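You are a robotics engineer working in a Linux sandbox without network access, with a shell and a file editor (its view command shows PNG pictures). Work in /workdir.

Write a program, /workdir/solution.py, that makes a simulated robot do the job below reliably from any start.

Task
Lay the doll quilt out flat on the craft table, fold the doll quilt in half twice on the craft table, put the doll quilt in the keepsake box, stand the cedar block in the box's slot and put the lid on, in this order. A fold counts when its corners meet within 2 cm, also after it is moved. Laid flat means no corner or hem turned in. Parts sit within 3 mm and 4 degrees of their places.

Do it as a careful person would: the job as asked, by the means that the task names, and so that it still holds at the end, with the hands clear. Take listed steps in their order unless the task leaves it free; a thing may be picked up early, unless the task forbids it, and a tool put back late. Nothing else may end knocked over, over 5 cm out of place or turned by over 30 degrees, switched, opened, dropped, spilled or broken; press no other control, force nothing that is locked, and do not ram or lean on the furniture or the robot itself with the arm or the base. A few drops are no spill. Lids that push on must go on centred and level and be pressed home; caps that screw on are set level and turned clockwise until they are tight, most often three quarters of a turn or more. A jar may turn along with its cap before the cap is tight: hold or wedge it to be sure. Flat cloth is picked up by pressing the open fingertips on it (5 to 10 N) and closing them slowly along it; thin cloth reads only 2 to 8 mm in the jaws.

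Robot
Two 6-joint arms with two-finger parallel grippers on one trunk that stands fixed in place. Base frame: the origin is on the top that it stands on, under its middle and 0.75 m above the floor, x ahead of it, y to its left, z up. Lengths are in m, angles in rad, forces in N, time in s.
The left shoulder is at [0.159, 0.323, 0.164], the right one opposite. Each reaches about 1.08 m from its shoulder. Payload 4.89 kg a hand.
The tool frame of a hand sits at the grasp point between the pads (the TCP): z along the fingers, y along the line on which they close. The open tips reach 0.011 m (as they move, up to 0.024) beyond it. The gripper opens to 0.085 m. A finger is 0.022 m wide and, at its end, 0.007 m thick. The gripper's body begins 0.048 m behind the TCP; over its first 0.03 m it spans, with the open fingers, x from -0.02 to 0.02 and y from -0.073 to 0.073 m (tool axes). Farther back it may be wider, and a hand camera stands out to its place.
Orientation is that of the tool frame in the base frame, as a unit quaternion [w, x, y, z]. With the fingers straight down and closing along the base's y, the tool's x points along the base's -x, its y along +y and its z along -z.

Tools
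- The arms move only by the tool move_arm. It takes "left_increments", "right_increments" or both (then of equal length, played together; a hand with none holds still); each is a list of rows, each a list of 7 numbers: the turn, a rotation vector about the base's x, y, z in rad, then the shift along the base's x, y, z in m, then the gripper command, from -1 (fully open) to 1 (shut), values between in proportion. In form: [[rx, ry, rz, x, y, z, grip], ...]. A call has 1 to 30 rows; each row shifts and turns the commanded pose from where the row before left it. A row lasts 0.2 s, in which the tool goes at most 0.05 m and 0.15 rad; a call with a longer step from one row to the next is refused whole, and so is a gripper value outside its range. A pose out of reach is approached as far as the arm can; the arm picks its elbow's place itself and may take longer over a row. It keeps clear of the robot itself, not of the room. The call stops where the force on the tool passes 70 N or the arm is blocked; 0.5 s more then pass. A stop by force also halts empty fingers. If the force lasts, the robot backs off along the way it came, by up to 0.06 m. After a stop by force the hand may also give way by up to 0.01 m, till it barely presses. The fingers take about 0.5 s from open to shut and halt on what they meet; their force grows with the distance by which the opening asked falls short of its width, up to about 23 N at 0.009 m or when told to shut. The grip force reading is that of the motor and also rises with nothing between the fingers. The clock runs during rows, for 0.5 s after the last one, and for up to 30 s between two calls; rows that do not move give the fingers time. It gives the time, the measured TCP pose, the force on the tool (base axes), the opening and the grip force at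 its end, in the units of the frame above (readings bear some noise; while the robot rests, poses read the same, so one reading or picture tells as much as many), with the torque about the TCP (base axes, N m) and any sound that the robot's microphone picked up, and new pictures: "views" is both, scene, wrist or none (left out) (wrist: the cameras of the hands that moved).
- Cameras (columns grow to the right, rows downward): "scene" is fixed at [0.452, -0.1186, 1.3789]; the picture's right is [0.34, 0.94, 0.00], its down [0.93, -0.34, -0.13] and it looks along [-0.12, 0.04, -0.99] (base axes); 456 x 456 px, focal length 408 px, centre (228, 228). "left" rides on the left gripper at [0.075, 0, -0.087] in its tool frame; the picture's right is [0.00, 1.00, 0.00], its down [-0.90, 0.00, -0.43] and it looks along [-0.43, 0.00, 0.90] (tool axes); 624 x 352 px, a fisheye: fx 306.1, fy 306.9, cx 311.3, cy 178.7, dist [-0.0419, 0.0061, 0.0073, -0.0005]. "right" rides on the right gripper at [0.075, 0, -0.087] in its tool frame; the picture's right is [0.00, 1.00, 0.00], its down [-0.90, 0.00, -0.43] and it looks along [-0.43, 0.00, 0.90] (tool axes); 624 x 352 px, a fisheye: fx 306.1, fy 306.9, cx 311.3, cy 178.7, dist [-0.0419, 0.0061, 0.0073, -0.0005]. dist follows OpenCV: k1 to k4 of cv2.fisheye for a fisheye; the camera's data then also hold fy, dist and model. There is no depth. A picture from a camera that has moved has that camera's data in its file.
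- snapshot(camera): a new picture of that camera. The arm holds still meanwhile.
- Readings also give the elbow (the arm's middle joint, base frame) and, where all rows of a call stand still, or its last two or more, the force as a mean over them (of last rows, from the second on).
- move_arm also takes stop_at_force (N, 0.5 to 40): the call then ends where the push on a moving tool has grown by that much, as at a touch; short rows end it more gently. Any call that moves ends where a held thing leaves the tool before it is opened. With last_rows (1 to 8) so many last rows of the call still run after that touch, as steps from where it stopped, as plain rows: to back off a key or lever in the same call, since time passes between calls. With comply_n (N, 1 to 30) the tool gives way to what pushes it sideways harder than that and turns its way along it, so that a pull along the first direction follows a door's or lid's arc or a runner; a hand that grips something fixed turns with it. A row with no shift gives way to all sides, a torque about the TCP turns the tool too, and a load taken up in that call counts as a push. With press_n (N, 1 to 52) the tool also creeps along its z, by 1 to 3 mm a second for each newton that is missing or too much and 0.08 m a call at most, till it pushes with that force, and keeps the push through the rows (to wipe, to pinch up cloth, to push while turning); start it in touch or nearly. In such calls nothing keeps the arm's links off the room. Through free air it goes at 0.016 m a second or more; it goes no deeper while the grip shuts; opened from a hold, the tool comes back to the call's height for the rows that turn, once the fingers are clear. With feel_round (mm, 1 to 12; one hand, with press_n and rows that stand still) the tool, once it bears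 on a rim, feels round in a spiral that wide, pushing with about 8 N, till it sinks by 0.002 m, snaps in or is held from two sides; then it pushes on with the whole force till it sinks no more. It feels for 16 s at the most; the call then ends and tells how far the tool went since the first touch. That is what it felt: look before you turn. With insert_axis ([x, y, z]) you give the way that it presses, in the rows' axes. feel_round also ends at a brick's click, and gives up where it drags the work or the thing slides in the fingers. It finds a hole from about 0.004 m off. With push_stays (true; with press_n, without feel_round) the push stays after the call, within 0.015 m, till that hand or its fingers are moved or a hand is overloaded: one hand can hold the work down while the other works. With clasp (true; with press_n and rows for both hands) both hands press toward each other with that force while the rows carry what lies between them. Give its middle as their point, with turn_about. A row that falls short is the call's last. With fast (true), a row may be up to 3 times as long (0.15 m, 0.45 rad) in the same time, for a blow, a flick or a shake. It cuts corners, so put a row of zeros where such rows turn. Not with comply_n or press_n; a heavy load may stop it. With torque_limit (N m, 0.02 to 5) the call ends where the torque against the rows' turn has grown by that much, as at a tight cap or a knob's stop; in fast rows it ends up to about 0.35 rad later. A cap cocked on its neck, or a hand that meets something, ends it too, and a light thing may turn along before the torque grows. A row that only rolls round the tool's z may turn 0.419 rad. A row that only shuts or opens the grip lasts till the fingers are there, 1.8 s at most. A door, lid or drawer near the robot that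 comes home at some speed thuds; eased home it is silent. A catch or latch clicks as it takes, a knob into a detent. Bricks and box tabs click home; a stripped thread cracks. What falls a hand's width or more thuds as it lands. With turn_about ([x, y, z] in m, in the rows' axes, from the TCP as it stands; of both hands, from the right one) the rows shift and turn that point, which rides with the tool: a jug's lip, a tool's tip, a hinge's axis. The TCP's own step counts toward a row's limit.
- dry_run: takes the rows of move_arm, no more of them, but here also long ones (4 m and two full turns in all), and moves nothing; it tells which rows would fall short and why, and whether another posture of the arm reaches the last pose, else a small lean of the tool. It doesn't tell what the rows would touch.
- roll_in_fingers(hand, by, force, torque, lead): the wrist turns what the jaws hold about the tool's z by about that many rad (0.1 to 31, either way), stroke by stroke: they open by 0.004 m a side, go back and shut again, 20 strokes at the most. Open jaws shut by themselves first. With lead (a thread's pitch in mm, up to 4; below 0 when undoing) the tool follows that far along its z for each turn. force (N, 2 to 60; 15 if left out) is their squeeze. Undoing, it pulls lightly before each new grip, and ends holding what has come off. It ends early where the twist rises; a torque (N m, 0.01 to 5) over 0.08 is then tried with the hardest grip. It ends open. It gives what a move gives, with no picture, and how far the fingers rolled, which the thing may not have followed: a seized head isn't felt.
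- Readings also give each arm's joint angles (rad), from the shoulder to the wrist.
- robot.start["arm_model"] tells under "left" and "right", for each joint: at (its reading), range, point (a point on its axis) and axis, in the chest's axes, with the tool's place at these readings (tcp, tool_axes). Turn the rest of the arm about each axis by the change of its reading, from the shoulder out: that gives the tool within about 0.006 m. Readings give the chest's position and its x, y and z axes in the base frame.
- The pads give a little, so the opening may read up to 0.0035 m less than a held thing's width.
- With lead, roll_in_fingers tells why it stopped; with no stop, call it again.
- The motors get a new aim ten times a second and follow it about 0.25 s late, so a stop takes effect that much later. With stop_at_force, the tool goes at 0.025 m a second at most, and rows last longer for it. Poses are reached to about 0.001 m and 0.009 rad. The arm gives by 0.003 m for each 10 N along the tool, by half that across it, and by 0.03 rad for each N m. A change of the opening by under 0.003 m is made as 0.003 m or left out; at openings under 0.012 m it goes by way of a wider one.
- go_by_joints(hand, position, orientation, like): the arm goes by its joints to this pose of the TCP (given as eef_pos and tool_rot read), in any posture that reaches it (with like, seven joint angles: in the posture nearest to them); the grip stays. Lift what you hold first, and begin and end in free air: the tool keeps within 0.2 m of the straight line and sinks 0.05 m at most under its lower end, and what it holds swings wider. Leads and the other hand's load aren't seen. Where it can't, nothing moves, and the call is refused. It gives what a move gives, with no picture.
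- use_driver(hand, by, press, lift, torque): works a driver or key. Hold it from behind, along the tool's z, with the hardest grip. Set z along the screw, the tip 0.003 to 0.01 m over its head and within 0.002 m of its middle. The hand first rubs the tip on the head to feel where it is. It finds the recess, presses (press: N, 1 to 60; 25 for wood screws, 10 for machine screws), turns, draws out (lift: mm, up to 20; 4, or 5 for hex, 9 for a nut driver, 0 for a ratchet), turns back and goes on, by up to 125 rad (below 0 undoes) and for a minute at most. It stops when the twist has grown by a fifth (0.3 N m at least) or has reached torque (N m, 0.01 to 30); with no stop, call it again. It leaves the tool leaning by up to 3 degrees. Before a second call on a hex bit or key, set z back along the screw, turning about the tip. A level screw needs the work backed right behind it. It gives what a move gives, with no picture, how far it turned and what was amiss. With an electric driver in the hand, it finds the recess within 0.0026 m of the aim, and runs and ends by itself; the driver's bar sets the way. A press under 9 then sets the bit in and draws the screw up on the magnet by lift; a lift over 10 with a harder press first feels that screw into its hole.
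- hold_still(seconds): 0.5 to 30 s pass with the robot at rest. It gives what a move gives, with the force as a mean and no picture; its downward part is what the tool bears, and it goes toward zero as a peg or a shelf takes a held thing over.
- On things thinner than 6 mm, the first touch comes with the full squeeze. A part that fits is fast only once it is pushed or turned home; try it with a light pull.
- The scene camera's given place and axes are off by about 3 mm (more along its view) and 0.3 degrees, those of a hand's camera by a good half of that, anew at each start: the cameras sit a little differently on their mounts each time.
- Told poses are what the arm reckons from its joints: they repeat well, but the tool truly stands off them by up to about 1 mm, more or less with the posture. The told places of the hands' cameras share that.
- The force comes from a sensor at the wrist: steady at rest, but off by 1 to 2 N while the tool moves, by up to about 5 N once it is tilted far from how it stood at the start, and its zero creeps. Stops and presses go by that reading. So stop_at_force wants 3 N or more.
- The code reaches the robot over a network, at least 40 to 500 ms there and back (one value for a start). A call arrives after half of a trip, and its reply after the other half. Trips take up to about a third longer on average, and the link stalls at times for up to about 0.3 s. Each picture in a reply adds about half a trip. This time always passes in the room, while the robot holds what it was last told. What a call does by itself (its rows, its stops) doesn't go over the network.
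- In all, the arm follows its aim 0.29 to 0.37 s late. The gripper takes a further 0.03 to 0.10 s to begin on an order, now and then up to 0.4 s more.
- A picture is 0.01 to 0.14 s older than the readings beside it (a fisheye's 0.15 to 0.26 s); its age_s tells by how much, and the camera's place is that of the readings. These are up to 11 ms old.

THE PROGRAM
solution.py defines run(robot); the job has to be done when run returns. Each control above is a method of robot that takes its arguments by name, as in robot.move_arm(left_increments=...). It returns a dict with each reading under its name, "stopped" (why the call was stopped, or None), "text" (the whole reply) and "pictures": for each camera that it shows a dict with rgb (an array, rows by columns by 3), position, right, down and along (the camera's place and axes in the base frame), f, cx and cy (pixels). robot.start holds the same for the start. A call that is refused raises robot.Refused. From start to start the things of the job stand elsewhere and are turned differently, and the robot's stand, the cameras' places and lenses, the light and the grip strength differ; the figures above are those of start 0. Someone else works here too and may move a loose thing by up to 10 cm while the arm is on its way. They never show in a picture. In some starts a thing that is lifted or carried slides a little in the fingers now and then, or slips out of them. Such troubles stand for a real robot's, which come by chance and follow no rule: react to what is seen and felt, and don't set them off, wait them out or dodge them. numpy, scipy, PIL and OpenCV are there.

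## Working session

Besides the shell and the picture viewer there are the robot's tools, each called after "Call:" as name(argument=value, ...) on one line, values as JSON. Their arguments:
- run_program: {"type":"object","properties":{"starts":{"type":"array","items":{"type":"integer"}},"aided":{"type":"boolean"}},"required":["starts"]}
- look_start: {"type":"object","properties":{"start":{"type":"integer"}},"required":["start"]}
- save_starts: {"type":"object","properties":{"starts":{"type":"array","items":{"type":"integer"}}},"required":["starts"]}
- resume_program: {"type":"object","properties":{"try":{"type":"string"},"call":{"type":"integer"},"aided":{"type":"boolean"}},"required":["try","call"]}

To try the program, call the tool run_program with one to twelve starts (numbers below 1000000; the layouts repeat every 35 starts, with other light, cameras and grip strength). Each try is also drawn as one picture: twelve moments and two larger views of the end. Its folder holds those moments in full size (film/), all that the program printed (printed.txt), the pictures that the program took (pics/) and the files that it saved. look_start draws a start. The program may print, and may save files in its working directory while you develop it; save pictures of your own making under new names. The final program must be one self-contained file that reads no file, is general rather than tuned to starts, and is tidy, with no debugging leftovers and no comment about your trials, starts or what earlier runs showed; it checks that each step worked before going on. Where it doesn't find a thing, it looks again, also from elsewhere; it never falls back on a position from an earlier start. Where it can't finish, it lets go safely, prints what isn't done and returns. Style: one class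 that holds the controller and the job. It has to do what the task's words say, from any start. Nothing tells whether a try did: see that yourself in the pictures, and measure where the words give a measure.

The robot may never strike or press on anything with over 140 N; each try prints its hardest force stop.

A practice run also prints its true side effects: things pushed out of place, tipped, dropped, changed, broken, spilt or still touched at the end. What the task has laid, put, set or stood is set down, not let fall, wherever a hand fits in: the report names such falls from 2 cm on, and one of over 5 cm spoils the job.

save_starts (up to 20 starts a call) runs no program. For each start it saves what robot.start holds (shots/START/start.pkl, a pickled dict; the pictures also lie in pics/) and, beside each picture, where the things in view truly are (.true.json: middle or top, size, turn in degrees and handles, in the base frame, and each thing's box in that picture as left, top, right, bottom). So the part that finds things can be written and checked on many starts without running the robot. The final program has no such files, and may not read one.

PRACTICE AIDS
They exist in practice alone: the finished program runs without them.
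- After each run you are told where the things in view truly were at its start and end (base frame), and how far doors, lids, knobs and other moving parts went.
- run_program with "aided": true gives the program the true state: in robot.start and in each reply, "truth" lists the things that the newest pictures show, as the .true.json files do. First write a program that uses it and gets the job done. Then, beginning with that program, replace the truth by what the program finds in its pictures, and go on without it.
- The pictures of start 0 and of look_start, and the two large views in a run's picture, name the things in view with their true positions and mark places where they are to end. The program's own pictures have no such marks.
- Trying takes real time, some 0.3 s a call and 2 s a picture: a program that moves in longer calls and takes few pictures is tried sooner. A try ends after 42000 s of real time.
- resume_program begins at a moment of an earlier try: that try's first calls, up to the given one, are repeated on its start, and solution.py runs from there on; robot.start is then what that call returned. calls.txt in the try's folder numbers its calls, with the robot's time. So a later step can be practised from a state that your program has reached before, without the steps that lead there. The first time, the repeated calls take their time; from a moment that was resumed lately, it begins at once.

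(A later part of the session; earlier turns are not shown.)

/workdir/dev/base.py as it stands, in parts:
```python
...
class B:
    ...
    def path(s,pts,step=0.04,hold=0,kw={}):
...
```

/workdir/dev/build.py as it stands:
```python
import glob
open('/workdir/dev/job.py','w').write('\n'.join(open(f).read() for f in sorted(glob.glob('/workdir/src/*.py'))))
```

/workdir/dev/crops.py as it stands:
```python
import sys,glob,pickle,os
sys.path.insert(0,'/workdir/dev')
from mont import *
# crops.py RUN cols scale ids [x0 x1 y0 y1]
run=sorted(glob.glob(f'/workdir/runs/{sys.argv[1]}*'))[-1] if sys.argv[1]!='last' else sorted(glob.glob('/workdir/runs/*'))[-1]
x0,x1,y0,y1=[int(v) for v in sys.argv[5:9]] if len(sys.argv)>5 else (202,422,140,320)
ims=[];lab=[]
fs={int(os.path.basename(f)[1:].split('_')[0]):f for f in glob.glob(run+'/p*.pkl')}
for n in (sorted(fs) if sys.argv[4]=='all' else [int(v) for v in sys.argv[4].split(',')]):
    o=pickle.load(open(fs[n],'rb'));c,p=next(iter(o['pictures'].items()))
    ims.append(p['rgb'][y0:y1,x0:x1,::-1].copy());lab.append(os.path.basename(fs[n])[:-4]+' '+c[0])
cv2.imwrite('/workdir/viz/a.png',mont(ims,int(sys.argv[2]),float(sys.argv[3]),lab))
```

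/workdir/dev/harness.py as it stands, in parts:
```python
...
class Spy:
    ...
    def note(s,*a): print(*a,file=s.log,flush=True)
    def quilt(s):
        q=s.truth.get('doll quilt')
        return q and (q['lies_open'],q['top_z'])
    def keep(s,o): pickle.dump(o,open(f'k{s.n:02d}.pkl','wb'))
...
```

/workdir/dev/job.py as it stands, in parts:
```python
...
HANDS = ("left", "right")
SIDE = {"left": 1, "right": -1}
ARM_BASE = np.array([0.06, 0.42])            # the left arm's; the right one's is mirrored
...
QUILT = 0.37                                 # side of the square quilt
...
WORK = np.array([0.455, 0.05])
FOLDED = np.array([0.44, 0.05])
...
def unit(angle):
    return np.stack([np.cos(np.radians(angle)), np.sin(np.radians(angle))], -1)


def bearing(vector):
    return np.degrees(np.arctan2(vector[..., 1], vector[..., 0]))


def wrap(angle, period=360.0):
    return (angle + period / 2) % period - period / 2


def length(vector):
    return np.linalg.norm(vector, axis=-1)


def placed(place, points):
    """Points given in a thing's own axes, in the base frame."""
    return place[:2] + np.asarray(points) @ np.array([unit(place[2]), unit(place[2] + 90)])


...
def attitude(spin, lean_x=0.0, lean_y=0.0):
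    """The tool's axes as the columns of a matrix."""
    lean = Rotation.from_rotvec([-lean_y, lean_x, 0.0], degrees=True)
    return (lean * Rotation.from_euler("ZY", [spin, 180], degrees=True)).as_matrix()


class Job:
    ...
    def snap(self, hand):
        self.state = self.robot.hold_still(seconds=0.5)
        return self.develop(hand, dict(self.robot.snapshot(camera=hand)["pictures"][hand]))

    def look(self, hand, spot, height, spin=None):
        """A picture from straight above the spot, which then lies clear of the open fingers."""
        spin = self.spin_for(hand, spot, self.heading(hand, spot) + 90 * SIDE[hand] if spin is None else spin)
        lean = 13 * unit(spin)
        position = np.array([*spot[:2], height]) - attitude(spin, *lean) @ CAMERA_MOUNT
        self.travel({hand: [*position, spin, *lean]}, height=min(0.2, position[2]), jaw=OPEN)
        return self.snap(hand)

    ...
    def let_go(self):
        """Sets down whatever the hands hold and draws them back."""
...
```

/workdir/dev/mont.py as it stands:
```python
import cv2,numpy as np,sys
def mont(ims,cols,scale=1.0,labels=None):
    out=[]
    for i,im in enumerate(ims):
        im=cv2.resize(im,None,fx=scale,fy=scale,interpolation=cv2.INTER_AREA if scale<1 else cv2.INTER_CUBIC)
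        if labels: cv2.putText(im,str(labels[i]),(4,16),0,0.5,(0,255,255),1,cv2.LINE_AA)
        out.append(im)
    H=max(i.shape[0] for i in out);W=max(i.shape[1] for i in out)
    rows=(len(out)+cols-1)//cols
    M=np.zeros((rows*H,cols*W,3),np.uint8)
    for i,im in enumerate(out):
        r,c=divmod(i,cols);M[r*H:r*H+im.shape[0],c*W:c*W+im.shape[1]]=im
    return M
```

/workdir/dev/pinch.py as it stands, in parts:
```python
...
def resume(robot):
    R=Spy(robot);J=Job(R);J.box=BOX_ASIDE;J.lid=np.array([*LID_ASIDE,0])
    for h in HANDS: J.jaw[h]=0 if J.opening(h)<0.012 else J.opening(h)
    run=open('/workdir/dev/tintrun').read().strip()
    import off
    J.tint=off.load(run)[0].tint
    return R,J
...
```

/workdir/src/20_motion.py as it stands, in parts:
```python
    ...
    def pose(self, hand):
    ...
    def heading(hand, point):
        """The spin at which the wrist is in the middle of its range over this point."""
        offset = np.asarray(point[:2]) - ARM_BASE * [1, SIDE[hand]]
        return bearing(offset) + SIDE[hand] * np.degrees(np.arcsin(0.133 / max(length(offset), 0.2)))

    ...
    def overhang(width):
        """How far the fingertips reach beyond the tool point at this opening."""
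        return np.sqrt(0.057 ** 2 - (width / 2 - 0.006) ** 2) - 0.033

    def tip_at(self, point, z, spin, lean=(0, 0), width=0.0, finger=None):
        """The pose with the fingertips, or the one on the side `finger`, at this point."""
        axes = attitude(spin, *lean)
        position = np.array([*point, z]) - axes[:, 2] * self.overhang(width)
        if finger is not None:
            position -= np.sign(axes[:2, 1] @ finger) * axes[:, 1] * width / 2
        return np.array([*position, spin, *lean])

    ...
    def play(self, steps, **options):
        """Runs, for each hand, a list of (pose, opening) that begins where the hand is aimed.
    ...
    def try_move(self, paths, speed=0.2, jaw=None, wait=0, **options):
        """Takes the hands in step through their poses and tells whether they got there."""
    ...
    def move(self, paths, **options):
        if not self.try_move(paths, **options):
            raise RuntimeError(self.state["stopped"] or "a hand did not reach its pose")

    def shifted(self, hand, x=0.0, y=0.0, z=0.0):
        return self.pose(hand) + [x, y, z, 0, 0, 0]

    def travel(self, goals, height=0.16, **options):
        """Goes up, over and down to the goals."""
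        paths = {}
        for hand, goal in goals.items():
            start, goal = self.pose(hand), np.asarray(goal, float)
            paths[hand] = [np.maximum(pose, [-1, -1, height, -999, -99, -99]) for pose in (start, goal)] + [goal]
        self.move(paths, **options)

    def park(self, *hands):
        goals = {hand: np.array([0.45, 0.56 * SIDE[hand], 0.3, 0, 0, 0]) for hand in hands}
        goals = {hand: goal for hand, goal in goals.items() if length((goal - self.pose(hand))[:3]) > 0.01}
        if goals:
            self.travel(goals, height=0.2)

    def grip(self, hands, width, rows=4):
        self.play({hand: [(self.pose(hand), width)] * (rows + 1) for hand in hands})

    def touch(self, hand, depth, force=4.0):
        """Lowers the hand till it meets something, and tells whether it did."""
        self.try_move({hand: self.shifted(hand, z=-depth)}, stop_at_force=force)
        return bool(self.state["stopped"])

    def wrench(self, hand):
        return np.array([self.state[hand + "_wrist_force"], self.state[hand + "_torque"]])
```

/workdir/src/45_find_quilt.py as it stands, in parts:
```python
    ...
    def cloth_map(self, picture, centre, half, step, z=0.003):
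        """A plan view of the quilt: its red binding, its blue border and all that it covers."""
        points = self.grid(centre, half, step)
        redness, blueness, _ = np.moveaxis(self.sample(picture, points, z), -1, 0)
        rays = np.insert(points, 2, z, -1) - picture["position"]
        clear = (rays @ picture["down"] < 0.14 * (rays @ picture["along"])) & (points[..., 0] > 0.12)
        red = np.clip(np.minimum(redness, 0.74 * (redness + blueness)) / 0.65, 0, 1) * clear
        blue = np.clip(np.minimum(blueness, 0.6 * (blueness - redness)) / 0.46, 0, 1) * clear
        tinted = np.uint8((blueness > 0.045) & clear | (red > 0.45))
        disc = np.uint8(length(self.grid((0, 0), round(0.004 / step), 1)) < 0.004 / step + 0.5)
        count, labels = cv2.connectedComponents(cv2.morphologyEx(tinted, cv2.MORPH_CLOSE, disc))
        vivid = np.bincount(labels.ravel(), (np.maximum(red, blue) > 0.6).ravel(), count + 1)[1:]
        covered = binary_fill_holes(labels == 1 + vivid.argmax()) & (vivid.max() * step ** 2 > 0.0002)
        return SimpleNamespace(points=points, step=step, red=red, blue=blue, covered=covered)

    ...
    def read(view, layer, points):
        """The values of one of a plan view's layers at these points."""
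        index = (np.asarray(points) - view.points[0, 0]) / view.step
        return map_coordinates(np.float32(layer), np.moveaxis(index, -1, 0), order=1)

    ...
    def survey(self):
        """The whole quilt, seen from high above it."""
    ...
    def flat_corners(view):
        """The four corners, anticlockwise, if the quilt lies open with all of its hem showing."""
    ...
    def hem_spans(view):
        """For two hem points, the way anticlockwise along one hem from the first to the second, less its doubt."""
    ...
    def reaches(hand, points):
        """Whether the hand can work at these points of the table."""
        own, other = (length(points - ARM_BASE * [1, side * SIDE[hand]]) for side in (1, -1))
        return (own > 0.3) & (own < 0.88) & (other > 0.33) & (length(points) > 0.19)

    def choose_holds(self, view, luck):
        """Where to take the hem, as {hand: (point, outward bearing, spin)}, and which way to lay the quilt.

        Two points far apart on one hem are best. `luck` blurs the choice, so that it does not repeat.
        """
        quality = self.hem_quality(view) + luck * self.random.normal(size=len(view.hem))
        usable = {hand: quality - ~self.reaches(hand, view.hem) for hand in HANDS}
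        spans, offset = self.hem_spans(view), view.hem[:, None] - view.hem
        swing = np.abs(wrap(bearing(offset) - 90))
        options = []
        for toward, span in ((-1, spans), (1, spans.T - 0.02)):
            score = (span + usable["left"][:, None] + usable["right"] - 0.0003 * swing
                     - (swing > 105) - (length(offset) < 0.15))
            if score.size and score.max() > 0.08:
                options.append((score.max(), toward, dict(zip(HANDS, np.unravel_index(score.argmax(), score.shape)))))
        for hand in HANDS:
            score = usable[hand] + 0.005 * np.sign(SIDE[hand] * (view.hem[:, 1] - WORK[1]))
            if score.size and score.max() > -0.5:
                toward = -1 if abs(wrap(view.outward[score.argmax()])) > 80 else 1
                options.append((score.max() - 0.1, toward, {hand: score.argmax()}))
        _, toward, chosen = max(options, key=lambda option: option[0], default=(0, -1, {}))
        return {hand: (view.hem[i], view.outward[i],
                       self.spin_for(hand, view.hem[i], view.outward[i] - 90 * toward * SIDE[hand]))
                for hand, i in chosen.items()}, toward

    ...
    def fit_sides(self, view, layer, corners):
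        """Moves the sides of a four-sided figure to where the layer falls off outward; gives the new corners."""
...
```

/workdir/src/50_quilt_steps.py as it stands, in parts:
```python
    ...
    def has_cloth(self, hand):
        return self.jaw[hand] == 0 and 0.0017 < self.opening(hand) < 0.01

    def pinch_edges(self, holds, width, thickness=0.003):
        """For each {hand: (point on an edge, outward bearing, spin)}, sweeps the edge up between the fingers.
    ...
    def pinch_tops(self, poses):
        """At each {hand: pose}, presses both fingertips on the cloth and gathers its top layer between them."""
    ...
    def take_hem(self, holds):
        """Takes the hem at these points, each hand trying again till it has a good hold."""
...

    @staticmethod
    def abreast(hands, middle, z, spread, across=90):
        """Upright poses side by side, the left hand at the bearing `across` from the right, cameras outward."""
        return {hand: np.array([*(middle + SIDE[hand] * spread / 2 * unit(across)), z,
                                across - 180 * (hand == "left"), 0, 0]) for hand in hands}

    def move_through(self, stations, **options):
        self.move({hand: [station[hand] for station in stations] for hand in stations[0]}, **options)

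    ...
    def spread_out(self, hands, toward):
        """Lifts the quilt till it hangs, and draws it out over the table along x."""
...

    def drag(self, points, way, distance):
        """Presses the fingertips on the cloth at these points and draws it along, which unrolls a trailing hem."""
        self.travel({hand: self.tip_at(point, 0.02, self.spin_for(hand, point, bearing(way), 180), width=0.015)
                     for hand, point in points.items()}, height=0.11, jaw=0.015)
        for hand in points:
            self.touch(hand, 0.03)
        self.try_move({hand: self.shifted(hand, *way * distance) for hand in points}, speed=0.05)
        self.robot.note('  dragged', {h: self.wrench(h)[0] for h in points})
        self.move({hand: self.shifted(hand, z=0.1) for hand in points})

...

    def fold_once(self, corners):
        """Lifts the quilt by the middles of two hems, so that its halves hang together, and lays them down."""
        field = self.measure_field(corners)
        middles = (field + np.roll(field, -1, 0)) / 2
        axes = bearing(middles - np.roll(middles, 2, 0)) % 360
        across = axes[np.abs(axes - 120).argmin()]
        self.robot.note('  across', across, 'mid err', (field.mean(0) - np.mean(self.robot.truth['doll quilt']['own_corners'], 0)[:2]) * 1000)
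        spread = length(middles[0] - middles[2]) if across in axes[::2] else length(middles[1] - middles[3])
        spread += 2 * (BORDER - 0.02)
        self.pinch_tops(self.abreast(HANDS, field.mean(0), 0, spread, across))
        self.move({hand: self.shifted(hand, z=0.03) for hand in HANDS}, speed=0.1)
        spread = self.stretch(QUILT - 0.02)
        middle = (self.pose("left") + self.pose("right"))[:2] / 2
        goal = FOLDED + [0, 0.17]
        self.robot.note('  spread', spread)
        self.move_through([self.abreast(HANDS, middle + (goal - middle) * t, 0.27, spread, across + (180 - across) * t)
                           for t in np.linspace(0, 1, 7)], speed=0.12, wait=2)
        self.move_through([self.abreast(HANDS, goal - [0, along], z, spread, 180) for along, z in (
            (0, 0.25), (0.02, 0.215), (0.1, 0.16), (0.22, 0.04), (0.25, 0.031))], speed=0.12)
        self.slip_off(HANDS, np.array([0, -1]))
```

Call:
resume_program(try="runs/077_start7", call=120, aided=true)

```text
start 7: the program ran to its end; ended at 279 s after 0 calls; force stops 1, the hardest at 70 N; side effects: doll quilt is still touched; picture: runs/083_start7/film.png
truly, at the start (base frame, m): doll quilt middle [0.455, 0.159, 0.021], its own corners [[0.479, 0.128, 0.001], [0.546, 0.246, 0.024], [0.453, 0.302, 0.001], [0.377, 0.055, 0.001]], 29% lying open; craft table top [0.29, 0.1, 0.0], turned 90.0 degrees; keepsake box top [0.454, -0.221, 0.006], turned -71.0 degrees; keepsake box middle [0.472, -0.215, 0.032], turned -71.0 degrees; cedar block middle [0.639, 0.422, 0.03], turned 22.0 degrees; keepsake box lid middle [0.378, 0.467, 0.022], turned 100.0 degrees
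truly, at the end (base frame, m): doll quilt middle [0.471, 0.043, 0.002], its own corners [[0.655, -0.137, 0.001], [0.642, 0.231, 0.001], [0.31, 0.228, 0.001], [0.308, -0.141, 0.002]], 98% lying open; craft table top [0.29, 0.1, 0.0], turned 90.0 degrees; keepsake box top [0.519, -0.329, 0.006], turned -2.0 degrees; keepsake box middle [0.52, -0.31, 0.032], turned -2.0 degrees; cedar block middle [0.639, 0.422, 0.03], turned 22.0 degrees; keepsake box lid middle [0.378, 0.467, 0.022], turned 100.0 degrees; cedar block board middle [0.623, 0.373, 0.004], turned 97.0 degrees
clock: 278.5
left_eef_pos: [0.3128, 0.2059, 0.0252]
left_tool_rot: [0.02, 0.743, 0.668, 0.023]
left_wrist_force: [-0.3, -0.6, 2.7]
left_torque: [0.08, 0.05, 0.02]
left_opening: 0.0117
left_gripper_force: 0.0
left_joint angles: [0.3, -0.058, 0.0, 2.618, 2.618, 1.588, -1.377]
left_elbow: [0.0339, 0.421, 0.588]
right_eef_pos: [0.3147, -0.1211, 0.0252]
right_tool_rot: [0.03, -0.673, 0.738, -0.033]
right_wrist_force: [0.9, -0.2, 2.4]
right_torque: [0.07, -0.06, 0.0]
right_opening: 0.012
right_gripper_force: 0.1
right_joint angles: [0.552, 0.099, 0.0, 2.463, 2.634, 1.625, -0.929]
right_elbow: [0.092, -0.3919, 0.587]
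left joints allow a turn about the tool's z of: [1.571, -4.363]
right joints allow a turn about the tool's z of: [3.84, -2.094]
chest position: [0.0, -0.0002, 0.164]
chest axes: [[1.0, 0.0, 0.0], [0.0, 1.0, 0.0], [0.0, 0.0, 1.0]]
stops so far: 1, the hardest at 70 N
stopped in row 8 (left hand): the force on the tool passed its limit at 70 N (the readings are from after the stop)
```

```bash
cd /workdir; python - <<'E'
p='src/20_motion.py';s=open(p).read()
s=s.replace("""        offset = np.asarray(point[:2]) - ARM_BASE * [1, SIDE[hand]]
        return bearing(offset) + SIDE[hand] * np.degrees(np.arcsin(0.133 / max(length(offset), 0.2)))""","""        offset = np.asarray(point)[..., :2] - ARM_BASE * [1, SIDE[hand]]
        return bearing(offset) + SIDE[hand] * np.degrees(np.arcsin(0.133 / np.maximum(length(offset), 0.2)))""")
open(p,'w').write(s)

p='src/45_find_quilt.py';s=open(p).read()
s=s.replace("redness, blueness, _ = np.moveaxis","redness, blueness, brightness = np.moveaxis")
s=s.replace("""        return SimpleNamespace(points=points, step=step, red=red, blue=blue, covered=covered)""","""        contrast = brightness + np.maximum(redness, blueness).clip(0) + np.abs(redness) + 2 * np.abs(blueness)
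        return SimpleNamespace(points=points, step=step, red=red, blue=blue, covered=covered,
                               contrast=np.minimum(contrast, 0.5))""")
a=s.index("        usable = {hand: quality - ~self");b=s.index("        _, toward, chosen")
s=s[:a]+'''        spans, offset = self.hem_spans(view), view.hem[:, None] - view.hem
        swing = np.abs(wrap(bearing(offset) - 90))
        options = []
        for toward, span in ((-1, spans), (1, spans.T - 0.02)):
            spins = {hand: view.outward - 90 * toward * SIDE[hand] for hand in HANDS}
            usable = {hand: quality - ~self.reaches(hand, view.hem, spins[hand]) for hand in HANDS}
            score = (span + usable["left"][:, None] + usable["right"] - 0.0003 * swing
                     - (swing > 105) - (length(offset) < 0.15))
            if score.size and score.max() > 0.08:
                options.append((score.max(), toward, dict(zip(HANDS, np.unravel_index(score.argmax(), score.shape)))))
            for hand in HANDS:
                score = (usable[hand] + 0.005 * np.sign(SIDE[hand] * (view.hem[:, 1] - WORK[1]))
                         + 0.001 * toward * (unit(view.outward)[:, 0] - 0.2))
                if score.size and score.max() > -0.5:
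                    options.append((score.max() - 0.1, toward, {hand: score.argmax()}))
'''+s[b:]
a=s.index("    @staticmethod\n    def reaches");b=s.index("    def choose_holds")
s=s[:a]+'''    def reaches(self, hand, points, spins):
        """Whether the hand can work at these points of the table."""
        own, other = (length(points - ARM_BASE * [1, side * SIDE[hand]]) for side in (1, -1))
        return ((own > 0.3) & (own < 0.88) & (other > 0.33) & (length(points) > 0.19)
                & (np.abs(wrap(spins - self.heading(hand, points))) < 160))

'''+s[b:]
s+='''
    def measure_folded(self, hand, spot, z=0.005):
        """The corners of the folded quilt's outline, anticlockwise from the near right one."""
        outlines = []
        for spin in (90, -90):
            view = self.cloth_map(self.look(hand, spot, 0.36, spin), spot, (0.235, 0.15), 0.001, z)
            if not view.covered.any():
                raise RuntimeError("the folded quilt is not where it was laid")
            rough = cv2.boxPoints(cv2.minAreaRect(np.float32(view.points[view.covered] * 1000))) / 1000
            outlines.append(self.fit_sides(view, view.contrast, rough[np.argsort(bearing(rough - rough.mean(0)))]))
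        outline = np.mean(outlines, 0)
        self.robot.note('  outline', self.robot.n, outline.tolist(), length(outline - np.roll(outline, -1, 0)), self.robot.truth['doll quilt']['own_corners'])
        return outline
'''
open(p,'w').write(s)

p='src/50_quilt_steps.py';s=open(p).read()
a=s.index("    @staticmethod\n    def abreast");b=s.index("    def move_through")
s=s[:a]+'''    def abreast(self, hands, middle, z, spread, across=90):
        """Upright poses side by side, the left hand at the bearing `across` from the right, cameras outward."""
        poses = {}
        for hand in hands:
            point = middle + SIDE[hand] * spread / 2 * unit(across)
            spin = np.clip(across - 180 * (hand == "left"), *self.heading(hand, point) + np.array([-165, 165]))
            poses[hand] = np.array([*point, z, spin, 0, 0])
        return poses

'''+s[b:]
a=s.index("    def drag(");b=s.index("    def fold_once")
s=s[:a]+'''    def smooth(self, view, toward):
        """Draws an open quilt back by the hem that was laid first, which unrolls the hem that was held."""
        corners = view.corners[(WORK[0] - view.corners[:, 0]) * toward > 0.08]
        if (len(corners) != 2 or abs(length(corners[0] - corners[1]) - QUILT) > 0.015
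                or view.covered.sum() * view.step ** 2 < 0.7 * QUILT ** 2):
            return False
        across = bearing(corners[0] - corners[1]) % 180
        way, middle = unit(across + 90 * toward), corners.mean(0)
        distance = np.clip(0.22 - abs(middle[0] - 0.44), 0.02, 0.06)
        self.travel(self.abreast(HANDS, middle - 0.012 * way, 0.035, QUILT - 0.11, across), jaw=0)
        for hand in HANDS:
            self.touch(hand, 0.02)
        self.play({hand: [(self.pose(hand), 0)] * 3 for hand in HANDS}, press_n=5)
        self.try_move({hand: self.shifted(hand, *way * distance) for hand in HANDS}, speed=0.04, press_n=5)
        self.robot.note('  dragged', distance, {h: self.wrench(h)[0] for h in HANDS})
        self.move({hand: self.shifted(hand, z=0.1) for hand in HANDS})
        self.park("right")
        return True

    def flatten(self, folded=False):
        """Spreads the quilt out till it lies flat, and gives its corners."""
        self.robot.tag = 'survey'
        view = self.survey()
        for attempt in range(self.dev_rounds):
            holds, toward = self.choose_holds(view, 0.003 * attempt)
            self.robot.keep((holds, toward))
            hands = list(holds) or ["left" if view.points[view.covered][:, 1].mean() > 0 else "right"]
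            try:
                self.park(*(hand for hand in HANDS if hand not in hands))
                if not holds:
                    self.pinch_tops(self.abreast(hands, np.median(view.points[view.covered], 0), 0, 0))
                elif attempt % 4 == 3 * (not folded):
                    self.pinch_tops({hand: [*(point - 0.026 * unit(outward)), 0, spin, 0, 0]
                                     for hand, (point, outward, spin) in holds.items()})
                else:
                    self.take_hem(holds)
                self.spread_out(hands, toward)
            except RuntimeError as error:
                print("Spreading the quilt again:", error)
                self.let_go()
            self.park("right")
            self.robot.tag = 'survey'
            view = self.survey()
            self.robot.note('laid', self.robot.n, self.state['clock'], self.robot.quilt(), 'corners', len(view.corners))
            if self.smooth(view, toward):
                view = self.survey()
                corners = self.flat_corners(view)
                self.robot.note('smoothed', self.robot.n, self.state['clock'], self.robot.quilt(), 'corners', len(view.corners), 'flat', corners is not None)
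                if corners is not None:
                    return corners
        raise RuntimeError("the quilt could not be laid flat")

'''+s[b:]
s+='''
    def take_end(self, outline, layers):
        """Takes all layers of the folded quilt's far edge, and gives the left hand's point on it.

        The right hand pinches the crease beside that edge and raises it. The left one puts a
        finger under the raised edge and runs it along to the hems.
        """
        _, crease, hems, _ = outline
        across = bearing(hems - crease)
        ahead, aside = unit(across - 90), unit(across)
        width = 0.032 + 0.001 * layers
        pinch = crease - 0.022 * ahead
        self.travel({"left": [*(hems + 0.1 * aside), 0.15, across - 180, 0, 0],
                     "right": [*pinch, 0.1, across - 90, 0, 0]}, jaw=width)
        self.pinch_edges({"right": (pinch, across + 180, across - 90)}, width, 0.002 + 0.0005 * layers)
        self.dev_snap('pinched')
        if not self.has_cloth("right"):
            raise RuntimeError("the crease did not stay in the fingers")
        self.move({"right": [self.tip_at(pinch + 0.051 * aside, z, across - 90, -lean * aside)
                             for z, lean in ((0.04, 15), (0.085, 35))]}, speed=0.1)
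        self.dev_snap('raised')

        def under(point, z, opening=0.07):
            return self.tip_at(point, z, across - 180, 48 * ahead, opening, ahead)

        entry, hold = crease + 0.086 * aside, hems - 0.02 * aside - 0.027 * ahead
        self.move({"left": [under(entry + 0.03 * ahead, 0.03), under(entry + 0.015 * ahead, 0.0065)]}, jaw=0.07)
        entry -= 0.03 * ahead
        self.move({"left": [under(entry, 0.0065), under(0.7 * entry + 0.3 * hold, 0.016), under(hold, 0.016)]},
                  speed=0.05)
        self.dev_snap('traced')
        openings = [*np.linspace(0.07, 0.012, 6), 0.003, 0, 0, 0, 0]
        self.play({"left": [(under(hold, 0.016, ahead_of), opening)
                            for ahead_of, opening in zip(openings, [0.07, *openings])]})
        self.dev_snap('shut')
        return hold

    def fold_twice(self, outline):
        """Carries the far end of the half-folded quilt over onto its near end."""
        start = self.take_end(outline, 2)
        if not self.has_cloth("left"):
            raise RuntimeError("the quilt's far end is not in the fingers")
        across = bearing(outline[3] - outline[0])
        ahead, aside = unit(across - 90), unit(across)
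        end = outline[3] - 0.02 * aside + 0.023 * ahead

        def station(t):
            point, z = start + (end - start) * t, 0.016 + 0.2 * min(t, 1 - t)
            return {"left": self.tip_at(point, z, across - 180, (48 - 73 * t) * ahead),
                    "right": self.tip_at(point - 0.136 * aside, z + 0.002, across - 90 + 180 * t,
                                         -(35 + 15 * np.sin(np.pi * t)) * aside)}

        self.move({"right": station(0)["right"]}, speed=0.1)
        self.dev_snap('lowered')
        self.move_through([station(t) for t in np.linspace(0.125, 0.5, 4)], speed=0.1)
        self.dev_snap('apex')
        self.move_through([station(t) for t in np.linspace(0.625, 1, 4)], speed=0.1)
        self.dev_snap('down')
        self.slide_off({"left": [*-0.03 * ahead, 0.018], "right": [*-0.03 * aside, 0.018]})

    def slide_off(self, shifts):
        self.grip(HANDS, 0.018, rows=2)
        self.try_move({hand: self.shifted(hand, *shift) for hand, shift in shifts.items()}, speed=0.06)
        self.dev_snap('off')
        self.try_move({hand: self.shifted(hand, z=0.11) for hand in HANDS})

    def box_quilt(self, outline):
        """Lifts the folded quilt by its crease and draws it over the box's near rim onto the floor."""
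        start = self.take_end(outline, 4)
        if not self.has_cloth("left"):
            raise RuntimeError("the quilt's crease is not in the fingers")

        def station(middle, z, across, hang, lean_left, lean_right):
            ahead, aside = unit(across - 90), unit(across)
            return {"left": self.tip_at(middle + 0.065 * aside, z, across - 180, lean_left * (1 - hang) * ahead),
                    "right": self.tip_at(middle - 0.065 * aside, z + 0.003, across - 90 + 90 * hang,
                                         -(lean_right + (50 - lean_right) * hang) * aside)}

        across = bearing(outline[2] - outline[1])
        start = start - 0.065 * unit(across)
        self.move({"right": station(start, 0.02, across, 0, 48, 35)["right"]}, speed=0.1)
        self.move_through([station(start - back * unit(across - 90), z, across, hang, 48, 35) for back, z, hang in (
            (0.01, 0.06, 0.4), (0.04, 0.13, 0.8), (0.06, 0.19, 1), (0.06, 0.26, 1))], speed=0.1)
        self.dev_snap('hang')
        across = 90 + wrap(self.box[2], 180)
        ahead, goal = unit(across - 90), placed(self.box, (0, -0.019))
        self.move(station(goal - 0.17 * ahead, 0.26, across, 1, 0, 10), speed=0.1, wait=4)
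        self.dev_snap('before')
        self.move_through([station(goal + along * ahead, z, across, hang, 0, 10) for along, z, hang in (
            (-0.17, 0.17, 1), (-0.1, 0.15, 1), (-0.04, 0.105, 0.7), (0, 0.07, 0.4), (0.05, 0.024, 0))], speed=0.08)
        self.dev_snap('down')
        self.slide_off({"left": [*0.035 * ahead, 0.028], "right": [*-0.025 * unit(across), 0.023]})

    def dev_snap(self, tag):
        R = self.robot
        old, R.tag = R.tag, tag
        for h in HANDS: R.snapshot(camera=h)
        c = np.array(R.truth['doll quilt']['own_corners'])
        tips = [self.pose(h)[:3] + attitude(*self.pose(h)[3:])[:, 2] * self.overhang(self.opening(h)) for h in HANDS]
        R.note('   ', tag, R.n, 'tips', *np.round(np.array(tips) * 1000).astype(int).tolist(), 'w', *[self.opening(h) for h in HANDS], 'f', *[self.wrench(h)[0] for h in HANDS], 'corners', *np.round(c * 1000).astype(int).tolist())
        R.tag = old
'''
open(p,'w').write(s)
E
python dev/build.py
cat >> dev/harness.py <<'E'
def spread(R):
    c=np.array(R.truth['doll quilt']['own_corners']);return round(length(c[:,None]-c).max()*1000),np.round((c-c.mean(0))*1000).astype(int).tolist(),R.quilt()
def pairs(R):
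    c=np.array(R.truth['doll quilt']['own_corners']);c=c[np.argsort(c[:,0])];return np.round((c[::2]-c[1::2])*1000).astype(int).tolist(),R.quilt()
E
echo 077_start2 > dev/tintrun
cat > solution.py <<'E'
import sys;sys.path.insert(0,'/workdir/dev')
from pinch import *
@guarded
def run(robot):
    R,J=resume(robot);J.box=np.array([0.521,-0.313,179.])
    R.tag='half';o=J.measure_folded('left',FOLDED);print(pairs(R))
    J.fold_twice(o);J.park('right')
    R.tag='quarter';o=J.measure_folded('left',FOLDED-[0.09,0]);print(spread(R))
    J.box_quilt(o);J.park('left')
    R.tag='boxed';o=J.measure_folded('right',J.box[:2],0.012);print(spread(R))
E
```

```text
(no output)
```

Call:
resume_program(try="runs/077_start2", call=109, aided=true)

```text
start 2: the program ran to its end; ended at 468 s after 92 calls; force stops 0; side effects: none; picture: runs/084_start2/film.png
truly, at the start (base frame, m): doll quilt middle [0.447, 0.121, 0.021], its own corners [[0.457, 0.089, 0.001], [0.557, 0.158, 0.007], [0.499, 0.234, 0.001], [0.356, 0.017, 0.001]], 29% lying open; craft table top [0.29, 0.1, 0.0], turned 90.0 degrees; keepsake box top [0.486, -0.197, 0.006], turned 104.0 degrees; keepsake box middle [0.468, -0.201, 0.032], turned 104.0 degrees; cedar block middle [0.601, 0.369, 0.03], turned 90.0 degrees; keepsake box lid middle [0.387, 0.477, 0.022], turned 96.0 degrees; cedar block board middle [0.601, 0.369, 0.004], turned 90.0 degrees
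truly, at the end (base frame, m): doll quilt middle [0.52, -0.273, 0.015], its own corners [[0.429, -0.178, 0.007], [0.441, -0.204, 0.007], [0.454, -0.226, 0.007], [0.438, -0.174, 0.012]], 26% lying open; craft table top [0.29, 0.1, 0.0], turned 90.0 degrees; keepsake box top [0.521, -0.294, 0.006], turned 179.0 degrees; keepsake box middle [0.521, -0.313, 0.032], turned 179.0 degrees; cedar block middle [0.601, 0.369, 0.03], turned 90.0 degrees; keepsake box lid middle [0.387, 0.477, 0.022], turned 96.0 degrees; cedar block board middle [0.601, 0.369, 0.004], turned 90.0 degrees
([[-3, -1, -1], [-1, 8, 1]], (0.51, 0.016))
(33, [[-10, 13, 0], [6, -14, -2], [4, -15, -3], [-1, 16, 6]], (0.29, 0.025))
(55, [[-12, 18, -1], [1, -8, -1], [14, -30, -1], [-3, 22, 4]], (0.26, 0.049))
```

```bash
cd /workdir; cut -c1-330 $(ls -d runs/* | tail -1)/log.txt; python dev/crops.py last 6 0.8 all 150 474 60 330
```

```text
  outline 2 [[0.24908675402706065, -0.049108213610095146], [0.624808150856397, -0.04839063554329758], [0.6262808734872765, 0.13597554065932482], [0.25106308280548206, 0.1381287922368938]] [0.376 0.184 0.375 0.187] [[0.626, 0.138, 0.002], [0.256, 0.139, 0.002], [0.253, 0.138, 0.001], [0.627, 0.13, 0.001]]
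  edge {'right': [-2.6, 3.1, 8.8, 2.4]}
  pinched {'right': 0.0023}
    pinched 4 tips [626, 235, 127] [603, -23, 4] w 0.034 0.0023 f [-0.1 -0.2  0.3] [0.1 0.7 4.2] corners [624, 140, 3] [256, 138, 2] [254, 137, 1] [624, 134, 1]
    raised 6 tips [626, 235, 127] [603, 2, 84] w 0.034 0.0023 f [-0.3 -0.3  0.2] [-0.1  0.8  1.1] corners [636, 143, 3] [265, 129, 2] [262, 128, 1] [635, 136, 1]
    traced 8 tips [576, 116, 43] [602, 2, 84] w 0.0699 0.0023 f [-0.1  0.   0.3] [0.2 1.1 1.2] corners [623, 156, 30] [266, 128, 2] [263, 127, 1] [622, 154, 23]
    shut 10 tips [600, 116, 16] [602, 3, 84] w 0.0032 0.0023 f [-0.6 -0.1  1.3] [0.3 1.6 1. ] corners [620, 158, 33] [266, 128, 2] [263, 127, 1] [622, 155, 23]
    lowered 12 tips [599, 115, 16] [598, -18, 19] w 0.0023 0.0023 f [-0.8 -5.7  0.8] [0.8 7.4 2.5] corners [615, 151, 42] [266, 128, 2] [263, 126, 1] [623, 152, 25]
    apex 14 tips [436, 117, 117] [434, -18, 118] w 0.0023 0.0023 f [-0.7 -9.3 -1.6] [ 1.  10.6  3.4] corners [434, 154, 147] [266, 128, 2] [263, 126, 1] [455, 151, 138]
    down 16 tips [275, 118, 17] [273, -18, 19] w 0.0023 0.0023 f [ -0.2 -10.   -1.5] [ 1.  10.2  2.3] corners [255, 151, 39] [253, 123, 2] [251, 122, 1] [281, 145, 48]
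    off 18 tips [245, 122, 34] [273, -50, 36] w 0.0184 0.0184 f [-0.4 -0.4 -0.6] [-0.1  0.8  1.2] corners [238, 150, 4] [254, 123, 2] [252, 122, 1] [247, 153, 11]
  outline 20 [[0.23798934441262065, -0.06612282408415643], [0.4384394634320222, -0.03935840274948482], [0.42727022822640925, 0.14426565535093494], [0.23716647522343, 0.1514224574139597]] [0.202 0.184 0.19  0.218] [[0.238, 0.15, 0.004], [0.254, 0.123, 0.002], [0.252, 0.122, 0.001], [0.247, 0.153, 0.011]]
  edge {'right': [-0.9, 5.0, 9.1, -0.1]}
  pinched {'right': 0.0021}
    pinched 22 tips [421, 243, 127] [415, -16, 6] w 0.0363 0.0021 f [-0.2  0.   0.2] [0.4 2.4 6.4] corners [239, 143, 4] [256, 117, 2] [254, 116, 1] [249, 147, 10]
    raised 24 tips [421, 243, 127] [413, 9, 83] w 0.0363 0.0021 f [-0.2  0.2  0.2] [0.1 0.6 0.6] corners [239, 125, 4] [260, 103, 2] [258, 101, 1] [248, 130, 11]
    traced 26 tips [378, 122, 42] [413, 9, 83] w 0.0704 0.0021 f [ 0.1 -0.1  0.7] [-0.2  0.8  0.6] corners [239, 123, 4] [260, 102, 2] [258, 100, 1] [248, 128, 10]
    shut 28 tips [402, 122, 17] [414, 10, 83] w 0.0037 0.0021 f [-0.7 -2.6  4. ] [ 0.3  4.1 -1.5] corners [245, 123, 5] [261, 102, 2] [259, 100, 1] [254, 128, 11]
    hang 30 tips [342, 118, 258] [350, -10, 263] w 0.0037 0.0021 f [ 0.3 -8.  -1.9] [-0.6  8.7  3.6] corners [332, 135, 99] [339, 119, 109] [342, 116, 107] [328, 138, 110]
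    before 32 tips [352, -227, 260] [351, -356, 263] w 0.0037 0.0021 f [-0.1 -9.5 -2.2] [-0.1 12.   3.5] corners [348, -208, 100] [355, -225, 111] [357, -228, 108] [345, -204, 111]
    down 34 tips [572, -230, 25] [569, -358, 27] w 0.0037 0.0023 f [  1.2 -13.3  -0.7] [-2.  13.   4.3] corners [431, -179, 7] [442, -206, 7] [454, -227, 7] [440, -175, 12]
    off 36 tips [608, -227, 53] [569, -387, 50] w 0.0177 0.0179 f [-0.8 -0.3  0.2] [0.2 0.3 0.6] corners [429, -178, 7] [441, -204, 7] [454, -226, 7] [438, -174, 12]
  outline 38 [[0.399047094011318, -0.3520482024950432], [0.6100468820672442, -0.3755129194941299], [0.6152551779041727, -0.19135369200243352], [0.40141242165637336, -0.17083942359285842]] [0.212 0.184 0.215 0.181] [[0.429, -0.178, 0.007], [0.441, -0.204, 0.007], [0.454, -0.226, 0.007], [0.438, -0.174, 0.012]]
```

View /workdir/viz/a.png

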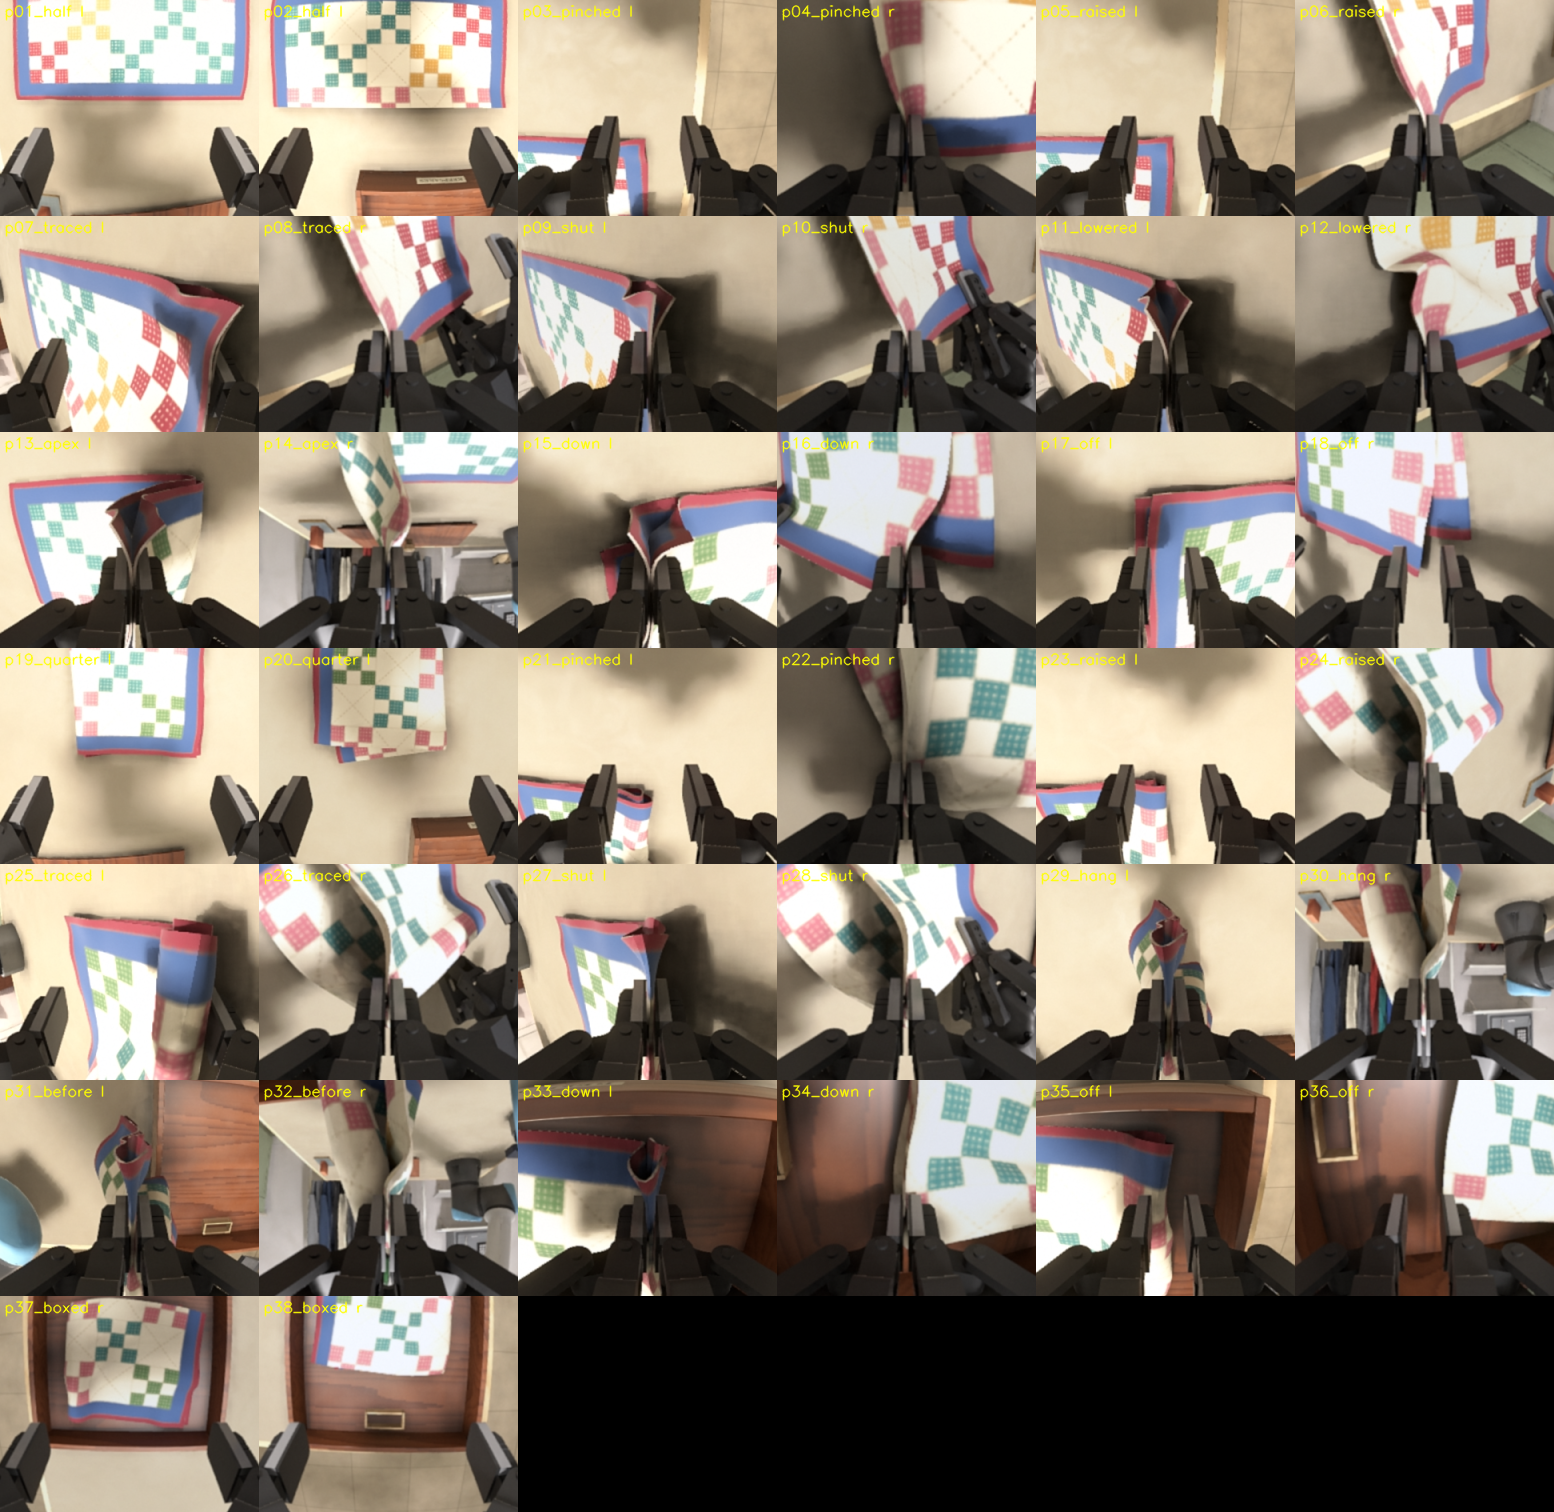

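```bash
cd /workdir; python - <<'E'
p='src/45_find_quilt.py';s=open(p).read()
s+='''
    def sight_corner(self, hand, corner, across):
        """The near left corner of the folded quilt, seen anew from where the hand is."""
        view = self.cloth_map(self.snap(hand), corner, 0.09, 0.001)
        square = np.array([(0, 0), (0, -0.05), (0.05, -0.05), (0.05, 0)])
        for _ in range(2):
            corner = self.fit_sides(view, view.contrast, placed(np.array([*corner, across - 90]), square))[0]
        return corner
'''
s=s.replace("outline.tolist()","np.round(outline * 1000).tolist()")
open(p,'w').write(s)
p='src/50_quilt_steps.py';s=open(p).read()
s=s.replace("self.tip_at(pinch + 0.051 * aside, z, across - 90, -lean * aside)\n                             for z, lean in ((0.04, 15), (0.085, 35))]","self.tip_at(pinch + 0.025 * aside + inward * unit(across + 27), z, across - 90, -lean * aside)\n                             for inward, z, lean in ((0.008, 0.04, 15), (0.025, 0.085, 35))]")
s=s.replace("hems - 0.02 * aside - 0.027 * ahead","hems - 0.005 * aside - 0.036 * ahead").replace("entry -= 0.03 * ahead","entry -= 0.038 * ahead")
s=s.replace("""        self.dev_snap('shut')
        return hold
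""","""        self.dev_snap('shut')
        return hold, np.hypot((hold - pinch) @ aside - 0.047, 0.069) - 0.01
""")
s=s.replace("start = self.take_end(outline, 2)","start, spread = self.take_end(outline, 2)").replace("start = self.take_end(outline, 4)","start, spread = self.take_end(outline, 4)")
s=s.replace("point - 0.136 * aside","point - spread * aside").replace("0.065 * aside","spread / 2 * aside").replace("start - 0.065 * unit(across)","start - spread / 2 * unit(across)")
a=s.index("        end = outline[3] - 0.02");b=s.index("        self.slide_off({\"left\": [*-0.03")
s=s[:a]+'''
        def station(t, corner):
            point = start + (corner - 0.02 * aside + 0.027 * ahead - start) * t
            z = 0.016 + 0.2 * min(t, 1 - t)
            return {"left": self.tip_at(point, z, across - 180, (48 - 73 * t) * ahead),
                    "right": self.tip_at(point - spread * aside, z + 0.002, across - 90 + 180 * t,
                                         -(35 + 15 * np.sin(np.pi * t)) * aside)}

        corner = outline[3]
        self.move({"right": station(0, corner)["right"]}, speed=0.1)
        self.dev_snap('lowered')
        self.move_through([station(t, corner) for t in np.linspace(0.125, 0.75, 6)], speed=0.1)
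        self.dev_snap('apex')
        corner = self.sight_corner("left", corner, across)
        self.robot.note('  corner', corner)
        self.move_through([station(t, corner) for t in (0.875, 1)], speed=0.1)
        self.dev_snap('down')
'''+s[b:]
open(p,'w').write(s)
E
python dev/build.py
```

```text
(no output)
```

Call:
resume_program(try="runs/077_start2", call=109, aided=true)

```text
start 2: the program ran to its end; ended at 479 s after 95 calls; force stops 0; side effects: none; picture: runs/085_start2/film.png
truly, at the start (base frame, m): doll quilt middle [0.447, 0.121, 0.021], its own corners [[0.457, 0.089, 0.001], [0.557, 0.158, 0.007], [0.499, 0.234, 0.001], [0.356, 0.017, 0.001]], 29% lying open; craft table top [0.29, 0.1, 0.0], turned 90.0 degrees; keepsake box top [0.486, -0.197, 0.006], turned 104.0 degrees; keepsake box middle [0.468, -0.201, 0.032], turned 104.0 degrees; cedar block middle [0.601, 0.369, 0.03], turned 90.0 degrees; keepsake box lid middle [0.387, 0.477, 0.022], turned 96.0 degrees; cedar block board middle [0.601, 0.369, 0.004], turned 90.0 degrees
truly, at the end (base frame, m): doll quilt middle [0.526, -0.285, 0.01], its own corners [[0.439, -0.196, 0.009], [0.44, -0.195, 0.008], [0.442, -0.191, 0.007], [0.452, -0.192, 0.018]], 27% lying open; craft table top [0.29, 0.1, 0.0], turned 90.0 degrees; keepsake box top [0.521, -0.294, 0.006], turned 179.0 degrees; keepsake box middle [0.521, -0.313, 0.032], turned 179.0 degrees; cedar block middle [0.601, 0.369, 0.03], turned 90.0 degrees; keepsake box lid middle [0.387, 0.477, 0.022], turned 96.0 degrees; cedar block board middle [0.601, 0.369, 0.004], turned 90.0 degrees
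([[-3, -1, -1], [-1, 8, 1]], (0.51, 0.016))
(18, [[-5, -5, 0], [0, 2, -4], [-3, 0, -5], [7, 4, 10]], (0.27, 0.017))
(16, [[-4, -3, -1], [-3, -2, -2], [-1, 3, -3], [9, 2, 8]], (0.27, 0.022))
```

```bash
cd /workdir; cut -c1-330 $(ls -d runs/* | tail -1)/log.txt; python dev/crops.py last 6 0.8 7,9,11,12,13,16,17,18,19,20,21,23,25,26,28,30,31,34,35,38,39 150 474 60 330
```

```text
  outline 2 [[249.0, -49.0], [625.0, -49.0], [626.0, 136.0], [251.0, 138.0]] [0.376 0.185 0.375 0.187] [[0.626, 0.138, 0.002], [0.256, 0.139, 0.002], [0.253, 0.138, 0.001], [0.627, 0.13, 0.001]]
  edge {'right': [-3.3, 3.2, 8.7, 1.2]}
  pinched {'right': 0.0028}
    pinched 4 tips [627, 235, 127] [603, -24, 4] w 0.034 0.0028 f [-0.3 -0.3  0.3] [1.5 0.1 2.3] corners [624, 140, 3] [256, 138, 2] [254, 137, 1] [624, 133, 1]
    raised 6 tips [627, 235, 127] [592, -1, 84] w 0.034 0.0028 f [-0.1 -0.3  0.1] [0.3 1.  0.5] corners [628, 138, 3] [258, 137, 2] [256, 135, 1] [628, 131, 1]
    traced 8 tips [567, 132, 42] [592, -1, 84] w 0.0699 0.0028 f [-0.3  0.   0.4] [0.6 1.3 1.3] corners [613, 152, 36] [259, 135, 2] [257, 134, 1] [610, 154, 31]
    shut 10 tips [590, 132, 16] [592, -1, 84] w 0.0032 0.0028 f [-0.1  0.5  0.9] [0.7 0.7 1.5] corners [614, 148, 38] [259, 135, 2] [257, 134, 1] [611, 149, 33]
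    lowered 12 tips [590, 132, 16] [589, -8, 17] w 0.0032 0.0028 f [-0.2  0.2  1. ] [0.1 0.4 1.2] corners [614, 148, 38] [259, 135, 2] [257, 133, 1] [611, 149, 33]
    apex 14 tips [356, 121, 66] [354, -19, 69] w 0.0032 0.0023 f [-0.4 -0.2  0.1] [-0.1  1.   2. ] corners [353, 137, 97] [259, 135, 2] [257, 133, 1] [355, 138, 93]
  corner [0.259 0.135]
    down 17 tips [286, 115, 16] [283, -25, 17] w 0.0039 0.0023 f [ 0.1 -0.6  0.6] [0.1 0.9 2. ] corners [272, 128, 45] [252, 134, 2] [250, 132, 1] [276, 132, 41]
    off 19 tips [256, 115, 33] [283, -55, 36] w 0.0179 0.0177 f [-0.4 -0.3 -0.3] [-0.2  1.4  2.1] corners [247, 127, 6] [252, 134, 2] [249, 132, 1] [259, 136, 16]
  outline 21 [[254.0, -54.0], [441.0, -49.0], [435.0, 139.0], [248.0, 133.0]] [0.187 0.188 0.188 0.186] [[0.247, 0.127, 0.006], [0.252, 0.134, 0.002], [0.249, 0.132, 0.001], [0.259, 0.136, 0.016]]
  edge {'right': [-1.1, 5.4, 10.7, -4.6]}
  pinched {'right': 0.0021}
    pinched 23 tips [432, 239, 128] [419, -24, 5] w 0.0363 0.0021 f [-0.6 -0.1  0.3] [0.2 1.8 5.7] corners [252, 123, 5] [257, 129, 2] [254, 128, 1] [266, 132, 13]
    raised 25 tips [432, 239, 128] [406, -3, 84] w 0.0363 0.0021 f [-0.6  0.   0.4] [0.  0.6 1.6] corners [252, 115, 4] [257, 122, 2] [254, 120, 1] [265, 124, 13]
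    traced 27 tips [376, 133, 42] [406, -3, 83] w 0.0704 0.0021 f [ 0.3 -0.4  0.1] [-0.1  1.1  0.9] corners [250, 108, 4] [254, 117, 2] [252, 115, 1] [262, 117, 13]
    shut 29 tips [399, 133, 15] [406, -3, 83] w 0.0055 0.0021 f [-0.8 -0.2  0.9] [-0.2  1.4  1. ] corners [251, 108, 4] [254, 116, 2] [252, 115, 1] [263, 117, 13]
    hang 31 tips [340, 132, 259] [344, -12, 264] w 0.0053 0.0021 f [-0.3 -0.9 -0.8] [0.2 1.8 1.6] corners [334, 128, 105] [350, 131, 106] [353, 135, 105] [326, 134, 118]
    before 33 tips [352, -219, 259] [350, -363, 264] w 0.0053 0.0021 f [-0.3 -0.3 -0.3] [0.2 2.2 2.2] corners [346, -222, 106] [361, -220, 106] [365, -216, 105] [338, -216, 119]
    down 35 tips [572, -224, 25] [571, -364, 27] w 0.0055 0.0021 f [-1.3 -3.8  3.1] [-0.7  4.4  2.7] corners [438, -198, 9] [440, -197, 8] [442, -193, 7] [445, -196, 17]
    off 37 tips [607, -223, 52] [570, -391, 49] w 0.0184 0.0179 f [-0.7  0.3 -0.1] [0.  0.5 0.1] corners [439, -196, 9] [440, -195, 8] [442, -191, 7] [452, -192, 18]
  outline 39 [[399.0, -382.0], [615.0, -382.0], [631.0, -176.0], [401.0, -174.0]] [0.216 0.206 0.23  0.208] [[0.439, -0.196, 0.009], [0.44, -0.195, 0.008], [0.442, -0.191, 0.007], [0.452, -0.192, 0.018]]
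```

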